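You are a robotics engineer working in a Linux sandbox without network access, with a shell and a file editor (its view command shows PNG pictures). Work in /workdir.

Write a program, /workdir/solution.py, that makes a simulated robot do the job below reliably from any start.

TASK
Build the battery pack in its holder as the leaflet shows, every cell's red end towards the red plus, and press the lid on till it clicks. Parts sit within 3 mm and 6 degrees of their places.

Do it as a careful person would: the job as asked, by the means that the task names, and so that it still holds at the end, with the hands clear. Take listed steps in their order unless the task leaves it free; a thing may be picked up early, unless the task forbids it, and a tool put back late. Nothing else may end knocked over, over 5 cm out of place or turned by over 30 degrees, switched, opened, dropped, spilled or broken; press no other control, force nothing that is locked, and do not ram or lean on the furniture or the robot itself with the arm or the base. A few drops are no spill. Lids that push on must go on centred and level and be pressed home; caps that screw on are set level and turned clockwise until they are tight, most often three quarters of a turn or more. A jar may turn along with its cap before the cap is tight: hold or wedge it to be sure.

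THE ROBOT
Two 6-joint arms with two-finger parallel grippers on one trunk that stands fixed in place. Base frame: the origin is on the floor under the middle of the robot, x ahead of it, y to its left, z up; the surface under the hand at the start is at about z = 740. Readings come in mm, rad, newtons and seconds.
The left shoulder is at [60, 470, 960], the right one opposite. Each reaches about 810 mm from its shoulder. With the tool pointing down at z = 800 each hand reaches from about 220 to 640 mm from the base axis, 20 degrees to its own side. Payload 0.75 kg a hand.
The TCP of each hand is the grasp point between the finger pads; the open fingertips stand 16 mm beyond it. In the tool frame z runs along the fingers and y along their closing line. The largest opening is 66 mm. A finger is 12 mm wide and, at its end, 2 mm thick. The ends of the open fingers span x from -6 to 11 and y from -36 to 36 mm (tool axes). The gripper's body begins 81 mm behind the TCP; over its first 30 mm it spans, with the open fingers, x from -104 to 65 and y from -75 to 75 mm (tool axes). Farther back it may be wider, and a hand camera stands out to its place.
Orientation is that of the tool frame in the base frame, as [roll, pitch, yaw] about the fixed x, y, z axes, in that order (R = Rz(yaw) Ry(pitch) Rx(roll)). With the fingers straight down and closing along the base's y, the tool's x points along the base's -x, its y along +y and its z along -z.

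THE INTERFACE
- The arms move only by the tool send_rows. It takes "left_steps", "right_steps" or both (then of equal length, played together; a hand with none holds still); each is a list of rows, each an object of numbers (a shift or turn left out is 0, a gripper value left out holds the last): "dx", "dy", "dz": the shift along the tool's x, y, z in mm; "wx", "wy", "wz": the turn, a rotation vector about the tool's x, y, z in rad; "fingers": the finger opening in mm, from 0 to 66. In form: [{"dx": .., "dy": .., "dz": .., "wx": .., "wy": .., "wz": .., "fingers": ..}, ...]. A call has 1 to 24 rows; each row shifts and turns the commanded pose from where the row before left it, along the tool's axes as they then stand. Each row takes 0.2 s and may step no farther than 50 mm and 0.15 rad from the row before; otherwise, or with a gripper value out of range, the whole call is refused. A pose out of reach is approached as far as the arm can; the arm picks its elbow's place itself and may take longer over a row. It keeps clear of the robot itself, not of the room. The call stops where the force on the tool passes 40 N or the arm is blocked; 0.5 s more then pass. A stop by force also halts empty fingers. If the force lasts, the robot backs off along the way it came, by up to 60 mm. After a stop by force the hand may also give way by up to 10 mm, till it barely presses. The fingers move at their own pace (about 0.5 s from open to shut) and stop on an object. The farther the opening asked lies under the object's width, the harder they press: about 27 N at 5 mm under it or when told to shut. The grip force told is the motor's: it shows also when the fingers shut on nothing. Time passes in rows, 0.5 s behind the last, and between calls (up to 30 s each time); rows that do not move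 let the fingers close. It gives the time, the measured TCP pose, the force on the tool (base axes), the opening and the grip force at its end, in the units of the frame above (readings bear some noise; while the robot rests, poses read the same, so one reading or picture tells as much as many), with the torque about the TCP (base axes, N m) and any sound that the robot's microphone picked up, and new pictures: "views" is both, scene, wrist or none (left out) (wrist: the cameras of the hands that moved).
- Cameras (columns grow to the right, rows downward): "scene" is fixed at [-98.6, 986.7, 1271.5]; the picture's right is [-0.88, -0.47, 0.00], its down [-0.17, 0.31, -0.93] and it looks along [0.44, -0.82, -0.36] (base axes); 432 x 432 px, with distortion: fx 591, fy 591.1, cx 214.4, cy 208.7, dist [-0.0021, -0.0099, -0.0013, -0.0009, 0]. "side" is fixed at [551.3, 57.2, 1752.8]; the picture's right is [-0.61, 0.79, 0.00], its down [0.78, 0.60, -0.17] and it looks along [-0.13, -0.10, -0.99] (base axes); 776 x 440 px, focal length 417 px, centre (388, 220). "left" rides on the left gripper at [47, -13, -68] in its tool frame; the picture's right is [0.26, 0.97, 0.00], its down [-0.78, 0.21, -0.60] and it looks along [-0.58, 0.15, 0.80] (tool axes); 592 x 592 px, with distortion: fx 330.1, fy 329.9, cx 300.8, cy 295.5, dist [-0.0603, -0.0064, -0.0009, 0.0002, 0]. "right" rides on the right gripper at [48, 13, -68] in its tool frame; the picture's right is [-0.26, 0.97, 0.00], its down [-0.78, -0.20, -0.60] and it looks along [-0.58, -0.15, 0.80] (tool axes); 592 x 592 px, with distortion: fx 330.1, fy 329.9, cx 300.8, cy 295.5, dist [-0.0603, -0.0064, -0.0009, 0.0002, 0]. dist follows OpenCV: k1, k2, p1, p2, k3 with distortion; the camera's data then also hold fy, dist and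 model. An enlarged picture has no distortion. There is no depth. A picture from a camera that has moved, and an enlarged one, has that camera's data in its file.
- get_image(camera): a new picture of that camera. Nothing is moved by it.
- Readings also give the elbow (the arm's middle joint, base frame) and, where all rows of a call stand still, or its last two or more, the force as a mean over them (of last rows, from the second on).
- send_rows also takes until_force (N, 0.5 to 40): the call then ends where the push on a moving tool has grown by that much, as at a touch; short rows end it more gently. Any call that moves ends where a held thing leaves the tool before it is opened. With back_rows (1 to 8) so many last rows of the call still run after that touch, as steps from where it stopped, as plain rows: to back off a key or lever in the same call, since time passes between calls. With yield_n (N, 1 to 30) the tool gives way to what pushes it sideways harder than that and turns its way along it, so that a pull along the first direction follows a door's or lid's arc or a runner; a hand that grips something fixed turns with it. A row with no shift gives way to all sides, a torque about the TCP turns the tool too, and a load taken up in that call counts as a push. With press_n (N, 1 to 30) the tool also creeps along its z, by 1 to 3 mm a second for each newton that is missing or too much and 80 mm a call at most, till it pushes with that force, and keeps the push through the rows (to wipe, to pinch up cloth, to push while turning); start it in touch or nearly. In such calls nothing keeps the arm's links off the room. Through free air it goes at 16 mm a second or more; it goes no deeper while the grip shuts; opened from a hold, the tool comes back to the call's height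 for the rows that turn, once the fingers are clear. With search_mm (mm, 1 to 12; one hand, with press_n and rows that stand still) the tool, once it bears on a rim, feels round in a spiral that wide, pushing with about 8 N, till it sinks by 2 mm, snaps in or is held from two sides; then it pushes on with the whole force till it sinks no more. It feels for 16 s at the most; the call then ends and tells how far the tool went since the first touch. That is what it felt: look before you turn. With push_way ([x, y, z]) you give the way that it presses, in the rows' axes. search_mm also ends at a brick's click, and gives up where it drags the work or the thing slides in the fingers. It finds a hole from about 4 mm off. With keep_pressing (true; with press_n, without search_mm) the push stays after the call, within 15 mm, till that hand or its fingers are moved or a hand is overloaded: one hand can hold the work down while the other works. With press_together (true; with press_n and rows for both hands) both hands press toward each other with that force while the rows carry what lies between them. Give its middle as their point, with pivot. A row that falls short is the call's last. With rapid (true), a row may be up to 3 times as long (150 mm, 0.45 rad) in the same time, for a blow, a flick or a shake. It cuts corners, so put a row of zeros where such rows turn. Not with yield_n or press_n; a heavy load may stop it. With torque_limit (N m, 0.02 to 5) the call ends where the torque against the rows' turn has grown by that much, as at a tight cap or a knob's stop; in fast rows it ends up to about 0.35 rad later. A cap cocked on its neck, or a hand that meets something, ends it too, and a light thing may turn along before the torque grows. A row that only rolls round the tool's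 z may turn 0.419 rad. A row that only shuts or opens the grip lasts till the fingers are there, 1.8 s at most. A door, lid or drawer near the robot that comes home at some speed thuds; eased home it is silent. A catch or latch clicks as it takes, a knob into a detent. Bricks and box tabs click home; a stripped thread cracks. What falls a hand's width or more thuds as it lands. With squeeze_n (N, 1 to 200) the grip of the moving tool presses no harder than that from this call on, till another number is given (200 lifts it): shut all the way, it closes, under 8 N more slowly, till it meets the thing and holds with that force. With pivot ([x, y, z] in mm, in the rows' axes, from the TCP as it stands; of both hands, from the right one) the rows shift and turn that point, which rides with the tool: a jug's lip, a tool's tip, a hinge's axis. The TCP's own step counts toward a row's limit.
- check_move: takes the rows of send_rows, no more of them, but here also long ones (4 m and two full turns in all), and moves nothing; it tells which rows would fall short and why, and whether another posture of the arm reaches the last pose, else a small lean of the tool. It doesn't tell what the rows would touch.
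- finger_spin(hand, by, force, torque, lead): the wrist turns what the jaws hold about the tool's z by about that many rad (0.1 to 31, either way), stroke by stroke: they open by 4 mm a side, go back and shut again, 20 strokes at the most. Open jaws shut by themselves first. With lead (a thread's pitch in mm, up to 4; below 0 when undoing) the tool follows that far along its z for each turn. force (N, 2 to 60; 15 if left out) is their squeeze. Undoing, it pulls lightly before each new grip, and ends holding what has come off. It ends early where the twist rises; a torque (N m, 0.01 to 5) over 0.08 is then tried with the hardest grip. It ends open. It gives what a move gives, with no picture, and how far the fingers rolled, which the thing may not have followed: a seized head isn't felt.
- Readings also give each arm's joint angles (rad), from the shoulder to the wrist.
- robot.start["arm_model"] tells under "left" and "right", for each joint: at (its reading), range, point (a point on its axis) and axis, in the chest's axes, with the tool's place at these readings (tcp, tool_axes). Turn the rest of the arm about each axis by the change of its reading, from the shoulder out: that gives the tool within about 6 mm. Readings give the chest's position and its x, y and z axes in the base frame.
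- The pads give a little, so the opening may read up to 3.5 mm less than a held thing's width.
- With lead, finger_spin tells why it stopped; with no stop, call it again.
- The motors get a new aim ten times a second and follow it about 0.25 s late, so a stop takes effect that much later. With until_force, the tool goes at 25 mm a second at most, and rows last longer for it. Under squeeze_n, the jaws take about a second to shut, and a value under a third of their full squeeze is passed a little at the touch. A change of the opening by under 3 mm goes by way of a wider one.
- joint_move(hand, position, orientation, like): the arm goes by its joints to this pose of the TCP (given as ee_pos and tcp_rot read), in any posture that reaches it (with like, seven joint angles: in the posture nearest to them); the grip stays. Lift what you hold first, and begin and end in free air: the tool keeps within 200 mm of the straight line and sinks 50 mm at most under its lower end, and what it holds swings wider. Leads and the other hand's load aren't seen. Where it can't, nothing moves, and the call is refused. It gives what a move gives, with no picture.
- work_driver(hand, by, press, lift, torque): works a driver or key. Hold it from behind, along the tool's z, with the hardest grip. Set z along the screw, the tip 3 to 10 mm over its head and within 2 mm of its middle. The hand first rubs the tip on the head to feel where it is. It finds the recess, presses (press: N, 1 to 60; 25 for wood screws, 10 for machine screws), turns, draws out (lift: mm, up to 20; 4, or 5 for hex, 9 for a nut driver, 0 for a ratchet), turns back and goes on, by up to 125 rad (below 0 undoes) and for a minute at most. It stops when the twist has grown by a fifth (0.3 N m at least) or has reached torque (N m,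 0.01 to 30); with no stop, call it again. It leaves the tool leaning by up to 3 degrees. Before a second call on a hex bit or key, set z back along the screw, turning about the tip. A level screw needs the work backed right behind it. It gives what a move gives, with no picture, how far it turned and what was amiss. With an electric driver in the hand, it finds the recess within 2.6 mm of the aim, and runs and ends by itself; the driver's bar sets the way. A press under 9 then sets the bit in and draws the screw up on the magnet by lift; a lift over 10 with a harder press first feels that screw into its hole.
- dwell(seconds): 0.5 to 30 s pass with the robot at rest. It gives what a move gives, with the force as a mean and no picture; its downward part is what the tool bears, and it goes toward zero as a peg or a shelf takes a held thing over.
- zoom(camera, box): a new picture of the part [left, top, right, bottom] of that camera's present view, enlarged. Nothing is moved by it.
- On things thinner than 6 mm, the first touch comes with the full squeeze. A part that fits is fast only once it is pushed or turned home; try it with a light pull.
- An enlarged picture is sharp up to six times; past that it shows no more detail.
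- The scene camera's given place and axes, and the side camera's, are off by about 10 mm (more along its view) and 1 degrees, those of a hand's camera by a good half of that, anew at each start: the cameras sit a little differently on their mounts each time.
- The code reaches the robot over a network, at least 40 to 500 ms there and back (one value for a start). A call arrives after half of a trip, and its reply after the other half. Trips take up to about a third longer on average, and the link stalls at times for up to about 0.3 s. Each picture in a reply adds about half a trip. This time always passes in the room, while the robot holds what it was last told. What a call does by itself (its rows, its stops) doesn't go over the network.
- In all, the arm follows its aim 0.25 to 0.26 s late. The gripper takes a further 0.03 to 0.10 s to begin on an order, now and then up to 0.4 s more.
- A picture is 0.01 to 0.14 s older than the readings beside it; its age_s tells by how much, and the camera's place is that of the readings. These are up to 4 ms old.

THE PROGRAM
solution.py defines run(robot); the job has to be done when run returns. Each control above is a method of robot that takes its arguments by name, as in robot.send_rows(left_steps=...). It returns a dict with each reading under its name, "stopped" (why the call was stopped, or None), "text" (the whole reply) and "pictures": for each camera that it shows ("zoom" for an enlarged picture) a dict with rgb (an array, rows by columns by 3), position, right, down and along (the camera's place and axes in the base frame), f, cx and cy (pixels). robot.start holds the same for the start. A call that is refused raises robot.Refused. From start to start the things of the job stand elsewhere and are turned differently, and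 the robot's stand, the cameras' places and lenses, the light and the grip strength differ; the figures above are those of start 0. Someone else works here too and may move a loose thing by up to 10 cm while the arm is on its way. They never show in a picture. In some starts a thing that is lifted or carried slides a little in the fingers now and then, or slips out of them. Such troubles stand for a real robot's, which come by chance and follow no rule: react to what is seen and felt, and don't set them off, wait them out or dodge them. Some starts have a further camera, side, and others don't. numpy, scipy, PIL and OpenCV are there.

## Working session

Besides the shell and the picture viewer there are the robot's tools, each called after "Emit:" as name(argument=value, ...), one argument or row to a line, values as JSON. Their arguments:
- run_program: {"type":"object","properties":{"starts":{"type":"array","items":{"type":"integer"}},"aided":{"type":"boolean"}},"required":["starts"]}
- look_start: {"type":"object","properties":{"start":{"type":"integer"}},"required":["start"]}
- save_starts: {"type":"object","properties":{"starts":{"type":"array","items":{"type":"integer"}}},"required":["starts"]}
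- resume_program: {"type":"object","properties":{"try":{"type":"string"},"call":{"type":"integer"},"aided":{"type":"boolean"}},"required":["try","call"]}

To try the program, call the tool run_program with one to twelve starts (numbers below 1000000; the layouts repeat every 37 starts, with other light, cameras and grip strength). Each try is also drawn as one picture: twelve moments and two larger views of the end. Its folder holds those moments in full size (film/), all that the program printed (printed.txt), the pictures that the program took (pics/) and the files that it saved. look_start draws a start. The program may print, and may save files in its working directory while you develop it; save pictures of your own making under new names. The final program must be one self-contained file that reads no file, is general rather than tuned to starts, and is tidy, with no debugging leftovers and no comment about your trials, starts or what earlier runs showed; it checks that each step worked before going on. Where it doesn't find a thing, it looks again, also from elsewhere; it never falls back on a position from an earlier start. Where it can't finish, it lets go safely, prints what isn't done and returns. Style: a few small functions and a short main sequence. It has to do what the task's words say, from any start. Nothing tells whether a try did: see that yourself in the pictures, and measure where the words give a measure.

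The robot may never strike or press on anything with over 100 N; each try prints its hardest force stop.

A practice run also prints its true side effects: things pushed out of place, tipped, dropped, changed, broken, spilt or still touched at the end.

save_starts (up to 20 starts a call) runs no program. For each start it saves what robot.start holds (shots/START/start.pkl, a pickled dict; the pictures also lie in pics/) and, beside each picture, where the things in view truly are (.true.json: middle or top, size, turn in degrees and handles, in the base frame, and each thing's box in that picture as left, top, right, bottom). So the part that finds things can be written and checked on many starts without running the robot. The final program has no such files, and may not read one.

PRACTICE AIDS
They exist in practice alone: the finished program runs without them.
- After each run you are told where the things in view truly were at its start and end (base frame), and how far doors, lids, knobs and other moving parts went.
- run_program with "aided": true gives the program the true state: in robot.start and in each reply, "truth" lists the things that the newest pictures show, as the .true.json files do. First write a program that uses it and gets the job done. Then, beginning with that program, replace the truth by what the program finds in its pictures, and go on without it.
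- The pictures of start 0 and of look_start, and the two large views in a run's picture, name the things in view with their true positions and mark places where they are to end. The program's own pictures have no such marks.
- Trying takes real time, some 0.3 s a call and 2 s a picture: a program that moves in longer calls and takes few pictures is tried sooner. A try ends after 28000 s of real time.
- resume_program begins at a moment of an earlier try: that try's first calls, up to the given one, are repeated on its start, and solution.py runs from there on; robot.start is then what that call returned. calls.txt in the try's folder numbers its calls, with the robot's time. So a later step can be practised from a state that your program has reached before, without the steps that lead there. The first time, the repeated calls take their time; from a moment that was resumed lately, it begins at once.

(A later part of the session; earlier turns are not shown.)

Emit:
run_program(
  starts=[39,42,62,69,40,44,46,49,51,56,59,67],
  aided=true,
)

```text
start 39: the program ran to its end; ended at 1882 s after 1274 calls; force stops 0; side effects: none; picture: runs/022_start39/film.png
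truly, at the start (base frame, mm): grey pack shell middle [405.0, 79.0, 746.0], turned -97.0 degrees; nickel contact plate middle [487.0, 361.0, 755.0], turned -84.0 degrees; nickel contact plate middle [491.0, 322.0, 755.0], turned -84.0 degrees; nickel contact plate middle [496.0, 282.0, 755.0], turned -84.0 degrees; nickel contact plate middle [500.0, 242.0, 755.0], turned -84.0 degrees; green guard board middle [548.0, 308.0, 755.0], turned -84.0 degrees; blue pack connector middle [391.0, 323.0, 749.0], turned 59.0 degrees; white thermal cutout middle [648.0, 54.0, 748.0], turned 107.0 degrees; lithium cell middle [446.0, -173.0, 755.0], turned -88.0 degrees; lithium cell middle [449.0, -257.0, 755.0], turned 92.0 degrees; lithium cell middle [484.0, -172.0, 755.0], turned -88.0 degrees; lithium cell middle [487.0, -256.0, 755.0], turned -88.0 degrees; lithium cell middle [522.0, -171.0, 755.0], turned 92.0 degrees; lithium cell middle [525.0, -255.0, 755.0], turned -88.0 degrees; lithium cell middle [560.0, -170.0, 755.0], turned 92.0 degrees; lithium cell middle [563.0, -254.0, 755.0], turned -88.0 degrees
truly, at the end (base frame, mm): grey pack shell middle [559.0, 40.0, 754.0], turned -90.0 degrees; nickel contact plate middle [544.0, -64.0, 760.0], turned -90.0 degrees; nickel contact plate middle [544.0, 5.0, 760.0], turned -89.0 degrees; nickel contact plate middle [544.0, 74.0, 760.0], turned -90.0 degrees; nickel contact plate middle [545.0, 144.0, 760.0], turned -90.0 degrees; green guard board middle [589.0, 80.0, 760.0], turned -90.0 degrees; blue pack connector middle [589.0, -6.0, 763.0], turned 90.0 degrees; white thermal cutout middle [591.0, -48.0, 762.0], turned 90.0 degrees; lithium cell middle [567.0, 40.0, 760.0], turned -90.0 degrees;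 lithium cell middle [566.0, 109.0, 760.0], turned -90.0 degrees; lithium cell middle [566.0, -30.0, 760.0], turned -90.0 degrees; lithium cell middle [545.0, 108.0, 760.0], turned -90.0 degrees; lithium cell middle [525.0, -171.0, 755.0], turned 92.0 degrees; lithium cell middle [392.0, 75.0, 749.0], turned -99.0 degrees; lithium cell middle [562.0, -170.0, 755.0], turned 92.0 degrees; lithium cell middle [564.0, -254.0, 755.0], turned -88.0 degrees
Trying again: the cell is not in the hand
Traceback (most recent call last):
  File "solution.py", line 1663, in run
    install(world, kind, base, local)
    ~~~~~~~^^^^^^^^^^^^^^^^^^^^^^^^^^
  File "solution.py", line 1519, in install
    raise Trouble(f"a {kind} could not be put in")
<run_path>.Trouble: a cell could not be put in

seated 11 calls 1274

start 42: the program ran to its end; ended at 2328 s after 1772 calls; force stops 0; side effects: none; picture: runs/022_start42/film.png
truly, at the start (base frame, mm): grey pack shell middle [407.0, 34.0, 746.0], turned -112.0 degrees; nickel contact plate middle [459.0, 353.0, 755.0], turned -76.0 degrees; nickel contact plate middle [468.0, 314.0, 755.0], turned -76.0 degrees; nickel contact plate middle [477.0, 275.0, 755.0], turned -76.0 degrees; nickel contact plate middle [487.0, 236.0, 755.0], turned -76.0 degrees; green guard board middle [526.0, 308.0, 755.0], turned -76.0 degrees; blue pack connector middle [634.0, 71.0, 749.0], turned 80.0 degrees; white thermal cutout middle [391.0, 238.0, 748.0], turned -66.0 degrees; lithium cell middle [485.0, -177.0, 755.0], turned -89.0 degrees; lithium cell middle [486.0, -261.0, 755.0], turned 91.0 degrees; lithium cell middle [523.0, -177.0, 755.0], turned -89.0 degrees; lithium cell middle [524.0, -261.0, 755.0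], turned -89.0 degrees; lithium cell middle [561.0, -176.0, 755.0], turned 91.0 degrees; lithium cell middle [562.0, -260.0, 755.0], turned -89.0 degrees; lithium cell middle [599.0, -175.0, 755.0], turned 91.0 degrees; lithium cell middle [600.0, -259.0, 755.0], turned -89.0 degrees
truly, at the end (base frame, mm): grey pack shell middle [559.0, 40.0, 754.0], turned -90.0 degrees; nickel contact plate middle [544.0, -64.0, 760.0], turned -90.0 degrees; nickel contact plate middle [544.0, 5.0, 760.0], turned -90.0 degrees; nickel contact plate middle [544.0, 74.0, 760.0], turned -90.0 degrees; nickel contact plate middle [544.0, 143.0, 760.0], turned -90.0 degrees; green guard board middle [589.0, 80.0, 760.0], turned -90.0 degrees; blue pack connector middle [588.0, -7.0, 760.0], turned 90.0 degrees; white thermal cutout middle [588.0, -48.0, 759.0], turned 90.0 degrees; lithium cell middle [567.0, 108.0, 760.0], turned -90.0 degrees; lithium cell middle [567.0, 40.0, 760.0], turned -90.0 degrees; lithium cell middle [567.0, -29.0, 760.0], turned -90.0 degrees; lithium cell middle [545.0, 108.0, 760.0], turned -90.0 degrees; lithium cell middle [522.0, 40.0, 760.0], turned -90.0 degrees; lithium cell middle [544.0, 40.0, 760.0], turned -90.0 degrees; lithium cell middle [523.0, -29.0, 760.0], turned -90.0 degrees; lithium cell middle [522.0, 108.0, 760.0], turned -90.0 degrees
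seated 18 calls 1772

start 62: the program ran to its end; ended at 1463 s after 958 calls; force stops 0; side effects: none; picture: runs/022_start62/film.png
truly, at the start (base frame, mm): grey pack shell middle [350.0, -46.0, 746.0], turned -91.0 degrees; nickel contact plate middle [457.0, 259.0, 755.0], turned -89.0 degrees; nickel contact plate middle [458.0, 219.0, 755.0], turned -89.0 degrees; nickel contact plate middle [458.0, 179.0, 755.0], turned -89.0 degrees; nickel contact plate middle [458.0, 139.0, 755.0], turned -89.0 degrees; green guard board middle [513.0, 199.0, 755.0], turned -89.0 degrees; blue pack connector middle [381.0, 131.0, 749.0], turned -163.0 degrees; white thermal cutout middle [552.0, 199.0, 748.0], turned 89.0 degrees; lithium cell middle [389.0, -254.0, 755.0], turned -98.0 degrees; lithium cell middle [376.0, -337.0, 755.0], turned 82.0 degrees; lithium cell middle [426.0, -259.0, 755.0], turned -98.0 degrees; lithium cell middle [414.0, -343.0, 755.0], turned -98.0 degrees; lithium cell middle [464.0, -265.0, 755.0], turned 82.0 degrees; lithium cell middle [452.0, -348.0, 755.0], turned -98.0 degrees; lithium cell middle [501.0, -270.0, 755.0], turned 82.0 degrees; lithium cell middle [489.0, -354.0, 755.0], turned -98.0 degrees
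truly, at the end (base frame, mm): grey pack shell middle [509.0, -60.0, 754.0], turned -90.0 degrees; nickel contact plate middle [495.0, -94.0, 760.0], turned -89.0 degrees; nickel contact plate middle [495.0, -25.0, 760.0], turned -89.0 degrees; nickel contact plate middle [494.0, -163.0, 760.0], turned -90.0 degrees; nickel contact plate middle [494.0, 44.0, 760.0], turned -90.0 degrees; green guard board middle [539.0, -20.0, 760.0], turned -90.0 degrees; blue pack connector middle [539.0, -106.0, 760.0], turned -90.0 degrees; white thermal cutout middle [539.0, -148.0, 759.0], turned 90.0 degrees; lithium cell middle [473.0, -60.0, 760.0], turned -90.0 degrees; lithium cell middle [517.0, 10.0, 760.0], turned -90.0 degrees; lithium cell middle [495.0, 9.0, 760.0], turned -90.0 degrees; lithium cell middle [472.0, -129.0, 760.0], turned -90.0 degrees; lithium cell middle [516.0, -59.0, 760.0], turned -90.0 degrees; lithium cell middle [494.0, -128.0, 760.0], turned -90.0 degrees; lithium cell middle [473.0, 9.0, 760.0], turned -90.0 degrees; lithium cell middle [516.0, -128.0, 760.0], turned -90.0 degrees
Trying again: the fingers did not get down
Trying again: the lid is no longer where it was
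seated 18 calls 958

start 69: the program ran to its end; ended at 1564 s after 995 calls; force stops 0; side effects: none; picture: runs/022_start69/film.png
truly, at the start (base frame, mm): grey pack shell middle [364.0, -95.0, 746.0], turned -90.0 degrees; nickel contact plate middle [486.0, 230.0, 755.0], turned -93.0 degrees; nickel contact plate middle [484.0, 190.0, 755.0], turned -93.0 degrees; nickel contact plate middle [481.0, 150.0, 755.0], turned -93.0 degrees; nickel contact plate middle [479.0, 110.0, 755.0], turned -93.0 degrees; green guard board middle [538.0, 167.0, 755.0], turned -93.0 degrees; blue pack connector middle [381.0, 94.0, 749.0], turned 169.0 degrees; white thermal cutout middle [341.0, 58.0, 748.0], turned -93.0 degrees; lithium cell middle [345.0, -292.0, 755.0], turned -100.0 degrees; lithium cell middle [331.0, -375.0, 755.0], turned 80.0 degrees; lithium cell middle [383.0, -299.0, 755.0], turned -100.0 degrees; lithium cell middle [369.0, -382.0, 755.0], turned -100.0 degrees; lithium cell middle [420.0, -305.0, 755.0], turned 80.0 degrees; lithium cell middle [406.0, -388.0, 755.0], turned -99.0 degrees; lithium cell middle [458.0, -311.0, 755.0], turned 80.0 degrees; lithium cell middle [444.0, -394.0, 755.0], turned -99.0 degrees
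truly, at the end (base frame, mm): grey pack shell middle [509.0, -110.0, 754.0], turned -90.0 degrees; nickel contact plate middle [495.0, -76.0, 760.0], turned -90.0 degrees; nickel contact plate middle [495.0, -145.0, 760.0], turned -89.0 degrees; nickel contact plate middle [494.0, -214.0, 760.0], turned -90.0 degrees; nickel contact plate middle [495.0, -7.0, 760.0], turned -90.0 degrees; green guard board middle [539.0, -71.0, 760.0], turned -90.0 degrees; blue pack connector middle [539.0, -156.0, 760.0], turned 91.0 degrees; white thermal cutout middle [539.0, -198.0, 759.0], turned -91.0 degrees; lithium cell middle [346.0, -292.0, 755.0], turned -100.0 degrees; lithium cell middle [517.0, -42.0, 760.0], turned -90.0 degrees; lithium cell middle [384.0, -299.0, 755.0], turned -100.0 degrees; lithium cell middle [369.0, -382.0, 755.0], turned -100.0 degrees; lithium cell middle [517.0, -110.0, 760.0], turned -90.0 degrees; lithium cell middle [407.0, -388.0, 755.0], turned -100.0 degrees; lithium cell middle [516.0, -180.0, 760.0], turned -90.0 degrees; lithium cell middle [444.0, -394.0, 755.0], turned -100.0 degrees
Trying again: the fingers closed on more than the cell
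Trying again: the fingers did not get down
Trying again: the fingers did not get down
Trying again: the fingers closed on more than the cell
Trying again: the fingers closed on more than the cell
Traceback (most recent call last):
  File "solution.py", line 1663, in run
    install(world, kind, base, local)
    ~~~~~~~^^^^^^^^^^^^^^^^^^^^^^^^^^
  File "solution.py", line 1519, in install
    raise Trouble(f"a {kind} could not be put in")
<run_path>.Trouble: a cell could not be put in

seated 11 calls 995

start 40: the program ran to its end; ended at 946 s after 545 calls; force stops 0; side effects: none; picture: runs/022_start40/film.png
truly, at the start (base frame, mm): grey pack shell middle [359.0, -57.0, 746.0], turned -90.0 degrees; nickel contact plate middle [409.0, 221.0, 755.0], turned -85.0 degrees; nickel contact plate middle [413.0, 181.0, 755.0], turned -85.0 degrees; nickel contact plate middle [416.0, 142.0, 755.0], turned -85.0 degrees; nickel contact plate middle [420.0, 102.0, 755.0], turned -85.0 degrees; green guard board middle [469.0, 166.0, 755.0], turned -85.0 degrees; blue pack connector middle [567.0, 266.0, 749.0], turned 133.0 degrees; white thermal cutout middle [614.0, -27.0, 748.0], turned 27.0 degrees; lithium cell middle [482.0, -322.0, 755.0], turned -97.0 degrees; lithium cell middle [472.0, -406.0, 755.0], turned 83.0 degrees; lithium cell middle [520.0, -327.0, 755.0], turned -97.0 degrees; lithium cell middle [510.0, -410.0, 755.0], turned -97.0 degrees; lithium cell middle [557.0, -331.0, 755.0], turned 83.0 degrees; lithium cell middle [547.0, -415.0, 755.0], turned -97.0 degrees; lithium cell middle [595.0, -336.0, 755.0], turned 83.0 degrees; lithium cell middle [585.0, -419.0, 755.0], turned -97.0 degrees
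truly, at the end (base frame, mm): grey pack shell middle [509.0, -110.0, 754.0], turned -90.0 degrees; nickel contact plate middle [495.0, -75.0, 760.0], turned -90.0 degrees; nickel contact plate middle [494.0, -6.0, 760.0], turned -90.0 degrees; nickel contact plate middle [495.0, -144.0, 760.0], turned -90.0 degrees; nickel contact plate middle [495.0, -213.0, 760.0], turned -90.0 degrees; green guard board middle [539.0, -69.0, 760.0], turned -90.0 degrees; blue pack connector middle [538.0, -156.0, 760.0], turned 90.0 degrees; white thermal cutout middle [539.0, -197.0, 759.0], turned 90.0 degrees; lithium cell middle [482.0, -322.0, 755.0], turned -97.0 degrees; lithium cell middle [472.0, -406.0, 755.0], turned 83.0 degrees; lithium cell middle [520.0, -327.0, 755.0], turned -97.0 degrees; lithium cell middle [510.0, -410.0, 755.0], turned -97.0 degrees; lithium cell middle [557.0, -331.0, 755.0], turned 83.0 degrees; lithium cell middle [547.0, -415.0, 755.0], turned -97.0 degrees; lithium cell middle [595.0, -336.0, 755.0], turned 83.0 degrees; lithium cell middle [585.0, -419.0, 755.0], turned -97.0 degrees
Trying again: the cutout is not in the hand
Traceback (most recent call last):
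  File "solution.py", line 1663, in run
    install(world, kind, base, local)
    ~~~~~~~^^^^^^^^^^^^^^^^^^^^^^^^^^
  File "solution.py", line 1501, in install
    raise Trouble(f"no {kind} was found")
<run_path>.Trouble: no cutout was found

seated 7 calls 545

start 44: the program ran to its end; ended at 1119 s after 723 calls; force stops 1, the hardest at 40 N; side effects: none; picture: runs/022_start44/film.png
truly, at the start (base frame, mm): grey pack shell middle [362.0, 30.0, 746.0], turned -87.0 degrees; nickel contact plate middle [481.0, 344.0, 755.0], turned -90.0 degrees; nickel contact plate middle [481.0, 304.0, 755.0], turned -90.0 degrees; nickel contact plate middle [481.0, 264.0, 755.0], turned -90.0 degrees; nickel contact plate middle [481.0, 224.0, 755.0], turned -90.0 degrees; green guard board middle [536.0, 284.0, 755.0], turned -90.0 degrees; blue pack connector middle [307.0, 243.0, 749.0], turned 51.0 degrees; white thermal cutout middle [327.0, 183.0, 748.0], turned 146.0 degrees; lithium cell middle [423.0, -161.0, 755.0], turned -92.0 degrees; lithium cell middle [420.0, -245.0, 755.0], turned 88.0 degrees; lithium cell middle [461.0, -162.0, 755.0], turned -92.0 degrees; lithium cell middle [458.0, -246.0, 755.0], turned -92.0 degrees; lithium cell middle [499.0, -163.0, 755.0], turned 88.0 degrees; lithium cell middle [496.0, -247.0, 755.0], turned -92.0 degrees; lithium cell middle [537.0, -164.0, 755.0], turned 88.0 degrees; lithium cell middle [534.0, -248.0, 755.0], turned -92.0 degrees
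truly, at the end (base frame, mm): grey pack shell middle [509.0, 41.0, 754.0], turned -90.0 degrees; nickel contact plate middle [494.0, -63.0, 760.0], turned -90.0 degrees; nickel contact plate middle [495.0, 6.0, 760.0], turned -91.0 degrees; nickel contact plate middle [495.0, 75.0, 760.0], turned -91.0 degrees; nickel contact plate middle [495.0, 144.0, 760.0], turned -90.0 degrees; green guard board middle [538.0, 81.0, 760.0], turned -90.0 degrees; blue pack connector middle [538.0, -5.0, 760.0], turned 90.0 degrees; white thermal cutout middle [538.0, -47.0, 759.0], turned -90.0 degrees; lithium cell middle [516.0, -29.0, 760.0], turned -90.0 degrees; lithium cell middle [516.0, 110.0, 760.0], turned -90.0 degrees; lithium cell middle [516.0, 40.0, 760.0], turned -90.0 degrees; lithium cell middle [459.0, -246.0, 755.0], turned -92.0 degrees; lithium cell middle [499.0, -163.0, 755.0], turned 88.0 degrees; lithium cell middle [495.0, 109.0, 760.0], turned -90.0 degrees; lithium cell middle [537.0, -164.0, 755.0], turned 88.0 degrees; lithium cell middle [535.0, -248.0, 755.0], turned -92.0 degrees
Trying again: the cutout is no longer where it was
Trying again: the fingers did not get down
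Trying again: the fingers closed on more than the cell
Trying again: the fingers did not get down
Trying again: the fingers closed on more than the cell
Traceback (most recent call last):
  File "solution.py", line 1663, in run
    install(world, kind, base, local)
    ~~~~~~~^^^^^^^^^^^^^^^^^^^^^^^^^^
  File "solution.py", line 1519, in install
    raise Trouble(f"a {kind} could not be put in")
<run_path>.Trouble: a cell could not be put in

seated 11 calls 723

start 46: the program ran to its end; ended at 1635 s after 1150 calls; force stops 0; side effects: none; picture: runs/022_start46/film.png
truly, at the start (base frame, mm): grey pack shell middle [302.0, -63.0, 746.0], turned -85.0 degrees; nickel contact plate middle [358.0, 247.0, 755.0], turned -84.0 degrees; nickel contact plate middle [363.0, 207.0, 755.0], turned -84.0 degrees; nickel contact plate middle [367.0, 167.0, 755.0], turned -84.0 degrees; nickel contact plate middle [371.0, 128.0, 755.0], turned -84.0 degrees; green guard board middle [419.0, 193.0, 755.0], turned -84.0 degrees; blue pack connector middle [496.0, 141.0, 749.0], turned -88.0 degrees; white thermal cutout middle [272.0, 285.0, 748.0], turned 64.0 degrees; lithium cell middle [334.0, -243.0, 755.0], turned -105.0 degrees; lithium cell middle [313.0, -324.0, 755.0], turned 75.0 degrees; lithium cell middle [371.0, -253.0, 755.0], turned -105.0 degrees; lithium cell middle [349.0, -334.0, 755.0], turned -105.0 degrees; lithium cell middle [408.0, -263.0, 755.0], turned 75.0 degrees; lithium cell middle [386.0, -344.0, 755.0], turned -105.0 degrees; lithium cell middle [445.0, -272.0, 755.0], turned 75.0 degrees; lithium cell middle [423.0, -354.0, 755.0], turned -105.0 degrees
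truly, at the end (base frame, mm): grey pack shell middle [459.0, -60.0, 754.0], turned -90.0 degrees; nickel contact plate middle [445.0, -25.0, 760.0], turned -90.0 degrees; nickel contact plate middle [445.0, 44.0, 760.0], turned -90.0 degrees; nickel contact plate middle [445.0, -94.0, 760.0], turned -90.0 degrees; nickel contact plate middle [445.0, -163.0, 760.0], turned -90.0 degrees; green guard board middle [489.0, -20.0, 760.0], turned -90.0 degrees; blue pack connector middle [489.0, -105.0, 760.0], turned -90.0 degrees; white thermal cutout middle [489.0, -147.0, 759.0], turned -90.0 degrees; lithium cell middle [422.0, -59.0, 760.0], turned -90.0 degrees; lithium cell middle [467.0, 10.0, 760.0], turned -90.0 degrees; lithium cell middle [445.0, 10.0, 760.0], turned -90.0 degrees; lithium cell middle [422.0, -128.0, 760.0], turned -90.0 degrees; lithium cell middle [467.0, -59.0, 760.0], turned -90.0 degrees; lithium cell middle [422.0, 10.0, 760.0], turned -90.0 degrees; lithium cell middle [467.0, -128.0, 760.0], turned -90.0 degrees; lithium cell middle [445.0, -128.0, 760.0], turned -90.0 degrees
seated 18 calls 1150

start 49: the program ran to its end; ended at 1343 s after 745 calls; force stops 0; side effects: none; picture: runs/022_start49/film.png
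truly, at the start (base frame, mm): grey pack shell middle [320.0, 77.0, 746.0], turned -88.0 degrees; nickel contact plate middle [415.0, 378.0, 755.0], turned -90.0 degrees; nickel contact plate middle [415.0, 338.0, 755.0], turned -90.0 degrees; nickel contact plate middle [415.0, 298.0, 755.0], turned -90.0 degrees; nickel contact plate middle [415.0, 258.0, 755.0], turned -90.0 degrees; green guard board middle [470.0, 318.0, 755.0], turned -90.0 degrees; blue pack connector middle [308.0, 318.0, 749.0], turned -107.0 degrees; white thermal cutout middle [502.0, 204.0, 748.0], turned 167.0 degrees; lithium cell middle [326.0, -173.0, 755.0], turned -98.0 degrees; lithium cell middle [314.0, -256.0, 755.0], turned 82.0 degrees; lithium cell middle [363.0, -178.0, 755.0], turned -98.0 degrees; lithium cell middle [352.0, -261.0, 755.0], turned -98.0 degrees; lithium cell middle [401.0, -183.0, 755.0], turned 82.0 degrees; lithium cell middle [390.0, -266.0, 755.0], turned -98.0 degrees; lithium cell middle [438.0, -188.0, 755.0], turned 82.0 degrees; lithium cell middle [427.0, -272.0, 755.0], turned -98.0 degrees
truly, at the end (base frame, mm): grey pack shell middle [459.0, 39.0, 754.0], turned -90.0 degrees; nickel contact plate middle [444.0, -64.0, 760.0], turned -90.0 degrees; nickel contact plate middle [444.0, 5.0, 760.0], turned -90.0 degrees; nickel contact plate middle [444.0, 74.0, 760.0], turned -90.0 degrees; nickel contact plate middle [444.0, 143.0, 760.0], turned -90.0 degrees; green guard board middle [489.0, 80.0, 760.0], turned -90.0 degrees; blue pack connector middle [488.0, -6.0, 760.0], turned -90.0 degrees; white thermal cutout middle [489.0, -49.0, 759.0], turned 90.0 degrees; lithium cell middle [467.0, 109.0, 760.0], turned -90.0 degrees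; lithium cell middle [467.0, 39.0, 760.0], turned -90.0 degrees; lithium cell middle [423.0, 108.0, 760.0], turned -90.0 degrees; lithium cell middle [423.0, -29.0, 760.0], turned -91.0 degrees; lithium cell middle [467.0, -29.0, 760.0], turned -90.0 degrees; lithium cell middle [422.0, 40.0, 760.0], turned -90.0 degrees; lithium cell middle [444.0, 108.0, 760.0], turned -90.0 degrees; lithium cell middle [444.0, -30.0, 760.0], turned -90.0 degrees
seated 18 calls 745

start 51: the program ran to its end; ended at 1670 s after 831 calls; force stops 0; side effects: none; picture: runs/022_start51/film.png
truly, at the start (base frame, mm): grey pack shell middle [418.0, 90.0, 746.0], turned -90.0 degrees; nickel contact plate middle [530.0, 402.0, 755.0], turned -93.0 degrees; nickel contact plate middle [528.0, 362.0, 755.0], turned -93.0 degrees; nickel contact plate middle [526.0, 322.0, 755.0], turned -93.0 degrees; nickel contact plate middle [524.0, 282.0, 755.0], turned -93.0 degrees; green guard board middle [582.0, 339.0, 755.0], turned -93.0 degrees; blue pack connector middle [402.0, 294.0, 749.0], turned -168.0 degrees; white thermal cutout middle [434.0, 262.0, 748.0], turned -180.0 degrees; lithium cell middle [432.0, -98.0, 755.0], turned -107.0 degrees; lithium cell middle [407.0, -179.0, 755.0], turned 73.0 degrees; lithium cell middle [468.0, -109.0, 755.0], turned -107.0 degrees; lithium cell middle [444.0, -190.0, 755.0], turned -107.0 degrees; lithium cell middle [504.0, -121.0, 755.0], turned 73.0 degrees; lithium cell middle [480.0, -201.0, 755.0], turned -107.0 degrees; lithium cell middle [541.0, -132.0, 755.0], turned 73.0 degrees; lithium cell middle [516.0, -212.0, 755.0], turned -107.0 degrees
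truly, at the end (base frame, mm): grey pack shell middle [558.0, 90.0, 754.0], turned -90.0 degrees; nickel contact plate middle [545.0, -14.0, 760.0], turned -90.0 degrees; nickel contact plate middle [545.0, 56.0, 760.0], turned -89.0 degrees; nickel contact plate middle [544.0, 124.0, 760.0], turned -90.0 degrees; nickel contact plate middle [543.0, 193.0, 760.0], turned -90.0 degrees; green guard board middle [588.0, 130.0, 760.0], turned -90.0 degrees; blue pack connector middle [589.0, 45.0, 760.0], turned -90.0 degrees; white thermal cutout middle [589.0, 3.0, 759.0], turned -89.0 degrees; lithium cell middle [566.0, 158.0, 760.0], turned -90.0 degrees; lithium cell middle [566.0, 22.0, 760.0], turned -90.0 degrees; lithium cell middle [566.0, 90.0, 760.0], turned -90.0 degrees; lithium cell middle [543.0, 158.0, 760.0], turned -90.0 degrees; lithium cell middle [506.0, -121.0, 755.0], turned 73.0 degrees; lithium cell middle [481.0, -201.0, 755.0], turned -107.0 degrees; lithium cell middle [542.0, -132.0, 755.0], turned 73.0 degrees; lithium cell middle [518.0, -212.0, 755.0], turned -107.0 degrees
Trying again: the cutout is no longer where it was
Trying again: the fingers closed on more than the cell
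Trying again: the fingers closed on more than the cell
Trying again: the fingers did not get down
Trying again: the fingers closed on more than the cell
Traceback (most recent call last):
  File "solution.py", line 1663, in run
    install(world, kind, base, local)
    ~~~~~~~^^^^^^^^^^^^^^^^^^^^^^^^^^
  File "solution.py", line 1519, in install
    raise Trouble(f"a {kind} could not be put in")
<run_path>.Trouble: a cell could not be put in

seated 11 calls 831

start 56: the program ran to its end; ended at 985 s after 505 calls; force stops 0; side effects: none; picture: runs/022_start56/film.png
truly, at the start (base frame, mm): grey pack shell middle [301.0, 2.0, 746.0], turned -95.0 degrees; nickel contact plate middle [486.0, 292.0, 755.0], turned -90.0 degrees; nickel contact plate middle [487.0, 252.0, 755.0], turned -90.0 degrees; nickel contact plate middle [487.0, 212.0, 755.0], turned -90.0 degrees; nickel contact plate middle [487.0, 172.0, 755.0], turned -90.0 degrees; green guard board middle [542.0, 233.0, 755.0], turned -90.0 degrees; blue pack connector middle [360.0, 188.0, 749.0], turned -66.0 degrees; white thermal cutout middle [306.0, 262.0, 748.0], turned -17.0 degrees; lithium cell middle [280.0, -231.0, 755.0], turned -85.0 degrees; lithium cell middle [288.0, -315.0, 755.0], turned 95.0 degrees; lithium cell middle [318.0, -227.0, 755.0], turned -85.0 degrees; lithium cell middle [326.0, -311.0, 755.0], turned -85.0 degrees; lithium cell middle [356.0, -224.0, 755.0], turned 95.0 degrees; lithium cell middle [364.0, -307.0, 755.0], turned -85.0 degrees; lithium cell middle [394.0, -220.0, 755.0], turned 95.0 degrees; lithium cell middle [402.0, -304.0, 755.0], turned -85.0 degrees
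truly, at the end (base frame, mm): grey pack shell middle [458.0, -10.0, 754.0], turned -90.0 degrees; nickel contact plate middle [443.0, -44.0, 760.0], turned -90.0 degrees; nickel contact plate middle [443.0, 25.0, 760.0], turned -90.0 degrees; nickel contact plate middle [444.0, 94.0, 760.0], turned -90.0 degrees; nickel contact plate middle [487.0, 171.0, 755.0], turned -90.0 degrees; green guard board middle [542.0, 232.0, 755.0], turned -90.0 degrees; blue pack connector middle [360.0, 188.0, 749.0], turned -66.0 degrees; white thermal cutout middle [306.0, 262.0, 748.0], turned -17.0 degrees; lithium cell middle [280.0, -231.0, 755.0], turned -85.0 degrees; lithium cell middle [288.0, -315.0, 755.0], turned 95.0 degrees; lithium cell middle [318.0, -227.0, 755.0], turned -85.0 degrees; lithium cell middle [326.0, -311.0, 755.0], turned -85.0 degrees; lithium cell middle [356.0, -224.0, 755.0], turned 95.0 degrees; lithium cell middle [364.0, -307.0, 755.0], turned -85.0 degrees; lithium cell middle [394.0, -220.0, 755.0], turned 95.0 degrees; lithium cell middle [402.0, -304.0, 755.0], turned -85.0 degrees
Traceback (most recent call last):
  File "solution.py", line 1663, in run
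    install(world, kind, base, local)
    ~~~~~~~^^^^^^^^^^^^^^^^^^^^^^^^^^
  File "solution.py", line 1501, in install
    raise Trouble(f"no {kind} was found")
<run_path>.Trouble: no plate was found

seated 4 calls 505

start 59: the program ran to its end; ended at 1401 s after 911 calls; force stops 0; side effects: none; picture: runs/022_start59/film.png
truly, at the start (base frame, mm): grey pack shell middle [367.0, 16.0, 746.0], turned -87.0 degrees; nickel contact plate middle [478.0, 294.0, 755.0], turned -85.0 degrees; nickel contact plate middle [481.0, 254.0, 755.0], turned -85.0 degrees; nickel contact plate middle [484.0, 214.0, 755.0], turned -85.0 degrees; nickel contact plate middle [487.0, 174.0, 755.0], turned -85.0 degrees; green guard board middle [537.0, 238.0, 755.0], turned -85.0 degrees; blue pack connector middle [507.0, 362.0, 749.0], turned 89.0 degrees; white thermal cutout middle [337.0, 235.0, 748.0], turned 115.0 degrees; lithium cell middle [426.0, -208.0, 755.0], turned -98.0 degrees; lithium cell middle [414.0, -292.0, 755.0], turned 82.0 degrees; lithium cell middle [463.0, -214.0, 755.0], turned -98.0 degrees; lithium cell middle [451.0, -297.0, 755.0], turned -98.0 degrees; lithium cell middle [501.0, -219.0, 755.0], turned 82.0 degrees; lithium cell middle [489.0, -302.0, 755.0], turned -98.0 degrees; lithium cell middle [539.0, -225.0, 755.0], turned 82.0 degrees; lithium cell middle [527.0, -308.0, 755.0], turned -98.0 degrees
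truly, at the end (base frame, mm): grey pack shell middle [509.0, -10.0, 754.0], turned -90.0 degrees; nickel contact plate middle [494.0, -114.0, 760.0], turned -90.0 degrees; nickel contact plate middle [494.0, -45.0, 760.0], turned -90.0 degrees; nickel contact plate middle [494.0, 24.0, 760.0], turned -90.0 degrees; nickel contact plate middle [494.0, 93.0, 760.0], turned -90.0 degrees; green guard board middle [539.0, 29.0, 760.0], turned -90.0 degrees; blue pack connector middle [538.0, -57.0, 760.0], turned 90.0 degrees; white thermal cutout middle [539.0, -98.0, 759.0], turned -90.0 degrees; lithium cell middle [517.0, -10.0, 760.0], turned -90.0 degrees; lithium cell middle [516.0, 59.0, 760.0], turned -90.0 degrees; lithium cell middle [516.0, -80.0, 760.0], turned -90.0 degrees; lithium cell middle [448.0, -298.0, 755.0], turned -97.0 degrees; lithium cell middle [495.0, 59.0, 760.0], turned -90.0 degrees; lithium cell middle [483.0, -302.0, 755.0], turned -97.0 degrees; lithium cell middle [534.0, -224.0, 755.0], turned 83.0 degrees; lithium cell middle [520.0, -307.0, 755.0], turned -97.0 degrees
Trying again: the cutout is no longer where it was
Trying again: the cell is not in the hand
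Trying again: the fingers closed on more than the cell
Trying again: the fingers closed on more than the cell
Trying again: the fingers did not get down
Trying again: the fingers did not get down
Trying again: the fingers closed on more than the cell
Traceback (most recent call last):
  File "solution.py", line 1663, in run
    install(world, kind, base, local)
    ~~~~~~~^^^^^^^^^^^^^^^^^^^^^^^^^^
  File "solution.py", line 1519, in install
    raise Trouble(f"a {kind} could not be put in")
<run_path>.Trouble: a cell could not be put in

seated 12 calls 911

start 67: the program ran to its end; ended at 1681 s after 909 calls; force stops 0; side effects: none; picture: runs/022_start67/film.png
truly, at the start (base frame, mm): grey pack shell middle [317.0, 85.0, 746.0], turned -86.0 degrees; nickel contact plate middle [417.0, 360.0, 755.0], turned -90.0 degrees; nickel contact plate middle [417.0, 320.0, 755.0], turned -90.0 degrees; nickel contact plate middle [417.0, 280.0, 755.0], turned -90.0 degrees; nickel contact plate middle [417.0, 240.0, 755.0], turned -90.0 degrees; green guard board middle [472.0, 300.0, 755.0], turned -90.0 degrees; blue pack connector middle [298.0, 283.0, 749.0], turned -166.0 degrees; white thermal cutout middle [355.0, 327.0, 748.0], turned 103.0 degrees; lithium cell middle [269.0, -197.0, 755.0], turned -85.0 degrees; lithium cell middle [276.0, -281.0, 755.0], turned 95.0 degrees; lithium cell middle [307.0, -194.0, 755.0], turned -85.0 degrees; lithium cell middle [314.0, -278.0, 755.0], turned -85.0 degrees; lithium cell middle [345.0, -191.0, 755.0], turned 95.0 degrees; lithium cell middle [352.0, -275.0, 755.0], turned -85.0 degrees; lithium cell middle [383.0, -188.0, 755.0], turned 95.0 degrees; lithium cell middle [389.0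, -272.0, 755.0], turned -85.0 degrees
truly, at the end (base frame, mm): grey pack shell middle [459.0, 40.0, 754.0], turned -90.0 degrees; nickel contact plate middle [445.0, -63.0, 760.0], turned -90.0 degrees; nickel contact plate middle [445.0, 6.0, 760.0], turned -90.0 degrees; nickel contact plate middle [445.0, 144.0, 760.0], turned -90.0 degrees; nickel contact plate middle [444.0, 74.0, 760.0], turned -90.0 degrees; blue pack connector middle [489.0, -6.0, 760.0], turned -90.0 degrees; white thermal cutout middle [489.0, -48.0, 759.0], turned -90.0 degrees; lithium cell middle [422.0, 109.0, 760.0], turned -90.0 degrees; lithium cell middle [467.0, 40.0, 760.0], turned -90.0 degrees; lithium cell middle [467.0, 109.0, 760.0], turned -90.0 degrees; lithium cell middle [422.0, -29.0, 760.0], turned -90.0 degrees; lithium cell middle [445.0, 109.0, 760.0], turned -90.0 degrees; lithium cell middle [423.0, 40.0, 760.0], turned -90.0 degrees; lithium cell middle [467.0, -28.0, 760.0], turned -90.0 degrees; lithium cell middle [445.0, -28.0, 760.0], turned -90.0 degrees; lithium cell middle [445.0, 40.0, 760.0], turned -90.0 degrees
seated 18 calls 909
```

```bash
cd /workdir; python st.py 022 1100 | sed 's/\[[0-9]*\]\([a-z]*\)[LR]:+ /. /g'
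```

```text
start39  [73]shelL:xxaax+ . [177]platL:a+ . [248]platL>:t [275]platR:axa+ [344]boarL:x+ [388]connL:aaxxaxt . [501]cutoL>:t [531]cutoR:aaxax+ [613]cellR>:t [643]cellL:x+ [692]cellR>:t . [753]cellR:a+ [794]cellR>:t . [851]cellL:LS [933]cellR>:t [1023]cellL:x*6t [1175]cellL:x*6t !<run_path>.Trouble: a cell could not be put in
start40  . . [155]platL>:t . [212]platL>:t . [281]platL>:t . . [375]connL>:t . . [464]cutoR:LS !<run_path>.Trouble: no cutout was found
start42  [77]shelL:axxxa+ . [199]platL:aa+ [246]platL:x+ [281]platL>:t [306]platR:xaxxx+ . [434]connL>:t [461]connR:x+ [501]cutoL>:t [534]cutoR:axaaxxt [638]cutoR:x*6t [728]cutoR:axaaxxt [810]cutoR:xxaxaat [892]cutoR:xa+ [940]cellR>:t . [1000]cellR>:t [1029]cellL:aaa+ . [1127]cellR>:t . [1184]cellR>:t . . [1275]cellR>:t . [1337]cellR>:t . [1397]cellR>:t [1425]cellR:xx+ [1479]lidL>:t [1509]lidL:x*6tL [1606]lidL:xxaxxxt [1699]lidL:xxa+(snap)
start44  . . . . [195]platL>:t [220]platR:a+ . [295]connL:a+ [332]connR:ax+ [379]cutoR:LS [394]cutoL:xax+ [446]cellR>:t . [507]cellR:a+ [544]cellR:x+ [582]cellR>:t . [642]cellL:FS [659]cellL:S [681]cellL:S [704]cellL:S !<run_path>.Trouble: a cell could not be put in
start46  . [107]platL:aaax+ [182]platL:x*6t [285]platR:xxaxxxt . [407]platL>:t [434]platR:a+ [479]platL>:t [507]platR:xxaxx+ . [625]connL>:t . [682]cutoL>:t . [740]cellR:x+ . . [848]cellR:xx+ . [920]cellR:xx+ . . . [1062]lidL>:t [1089]lidR:xx+(snap)
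start49  . . . . [199]platL>:t . [259]boarL:x+ . [331]cutoL:a+ . . . . . . . . . [645]lidL:xxxax+(snap)
start51  [75]shelL:a+ . . . [211]platL:aax*4t [296]platL:xxxaaxt [389]platL:aa+ . . [502]cutoL>:LS . . [573]cellR>:t . [640]cellR>:t . [700]cellR>:t . [758]cellL:S [778]cellL:S [793]cellL:S [816]cellL:S !<run_path>.Trouble: a cell could not be put in
start56  . . . . !<run_path>.Trouble: no plate was found
start59  . [106]platL:ax+ . . [214]platL>:t . [276]boarL:axa+ [338]connL>:t . [401]cutoL>:t [427]cutoR:LS [437]cutoR:x+axaat [543]cutoR:a+ . [618]cellR:a+ [654]cellR:xxx+ [717]cellR:LSF . [764]cellR:x+ [806]cellR:S [823]cellR:S [844]cellR:S [868]cellL:S [892]cellL:S !<run_path>.Trouble: a cell could not be put in
start62  . [115]platL:axx+ . [209]platL>:t . [266]platL>:t . . . [391]cutoL>:t . . . . [543]cellR:x+ . [611]cellR:x*5+ [685]cellR:a+ [720]cellR:x+ [760]cellR:x*5+ [834]lidL:HS [858]lidL:HLS [866]lidL:HL [884]lidL:HL [899]lidL>:t [925]lidR:+(snap)
start67  . . . [173]platL:xx+ [228]platL>:t [254]platR:xax*4t [348]platR:a+ [386]boarL:xx+ [437]connL:ax+ . . [540]cellR:a+ [579]cellR:x+ . . . . [743]cellR:a+ [785]cellR:axxx+ [857]lidL:x+(snap)
start69  [78]shelR:x+ [125]platL:xaxxaxt [206]platL:a+ [244]platL>:t [270]platR:a+ [315]platL>:t [344]platR:xaxxaxt . [467]platL>:t . . [564]connR:x*4axt . [689]cutoR:x+ . [761]cellR:x+ . [842]cellR:xa+ [884]cellR:S [899]cellR:S [922]cellL:S [946]cellR:S [972]cellL:S !<run_path>.Trouble: a cell could not be put in
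```

```bash
cd /workdir && ls && wc -l src/*
```

```text
a15.py
a16.py
a17.py
ba.pkl
ba.py
ba2.py
ba3.py
ba3x.py
ba4.py
c1.py
c2.py
c3.py
c4.py
c5.py
c6.py
c7.py
c8.py
c9.py
cal1.py
cmp.py
crop.py
dev.py
devlog.py
e1.py
e2.py
ex.py
geo.pkl
geo.py
gfit.py
kin.py
lay.pkl
lay.py
lay2.py
lays.py
lfit.py
lg.sh
m1.py
m2.py
m3.py
m4.py
m5.py
m6.py
mk.sh
mock.py
mock2.py
mont.py
old
orth.py
pics
plant.py
replay.py
runs
s1.py
sec.py
shots
show.py
solution.py
src
src_v1
src_v2
src_v3
src_v4
st.py
start0
sub.py
t.py
t10.py
t11.py
t12.py
t13.py
t14.py
t15.py
t16.py
t2.py
t3.py
t4.py
t5.py
t6.py
t7.py
t8.py
t9.py
tmp
top.py
tp2.py
tplan.py
tri.py
tsim.py
z.py
   97 src/a_math.py
  153 src/b_shapes.py
  233 src/c_sight.py
  109 src/d_world.py
   78 src/e_kin.py
  195 src/f_arm.py
   61 src/f_world.py
  253 src/g_look.py
   98 src/h_plan.py
  258 src/i_hands.py
   31 src/j_main.py
 1566 total
```

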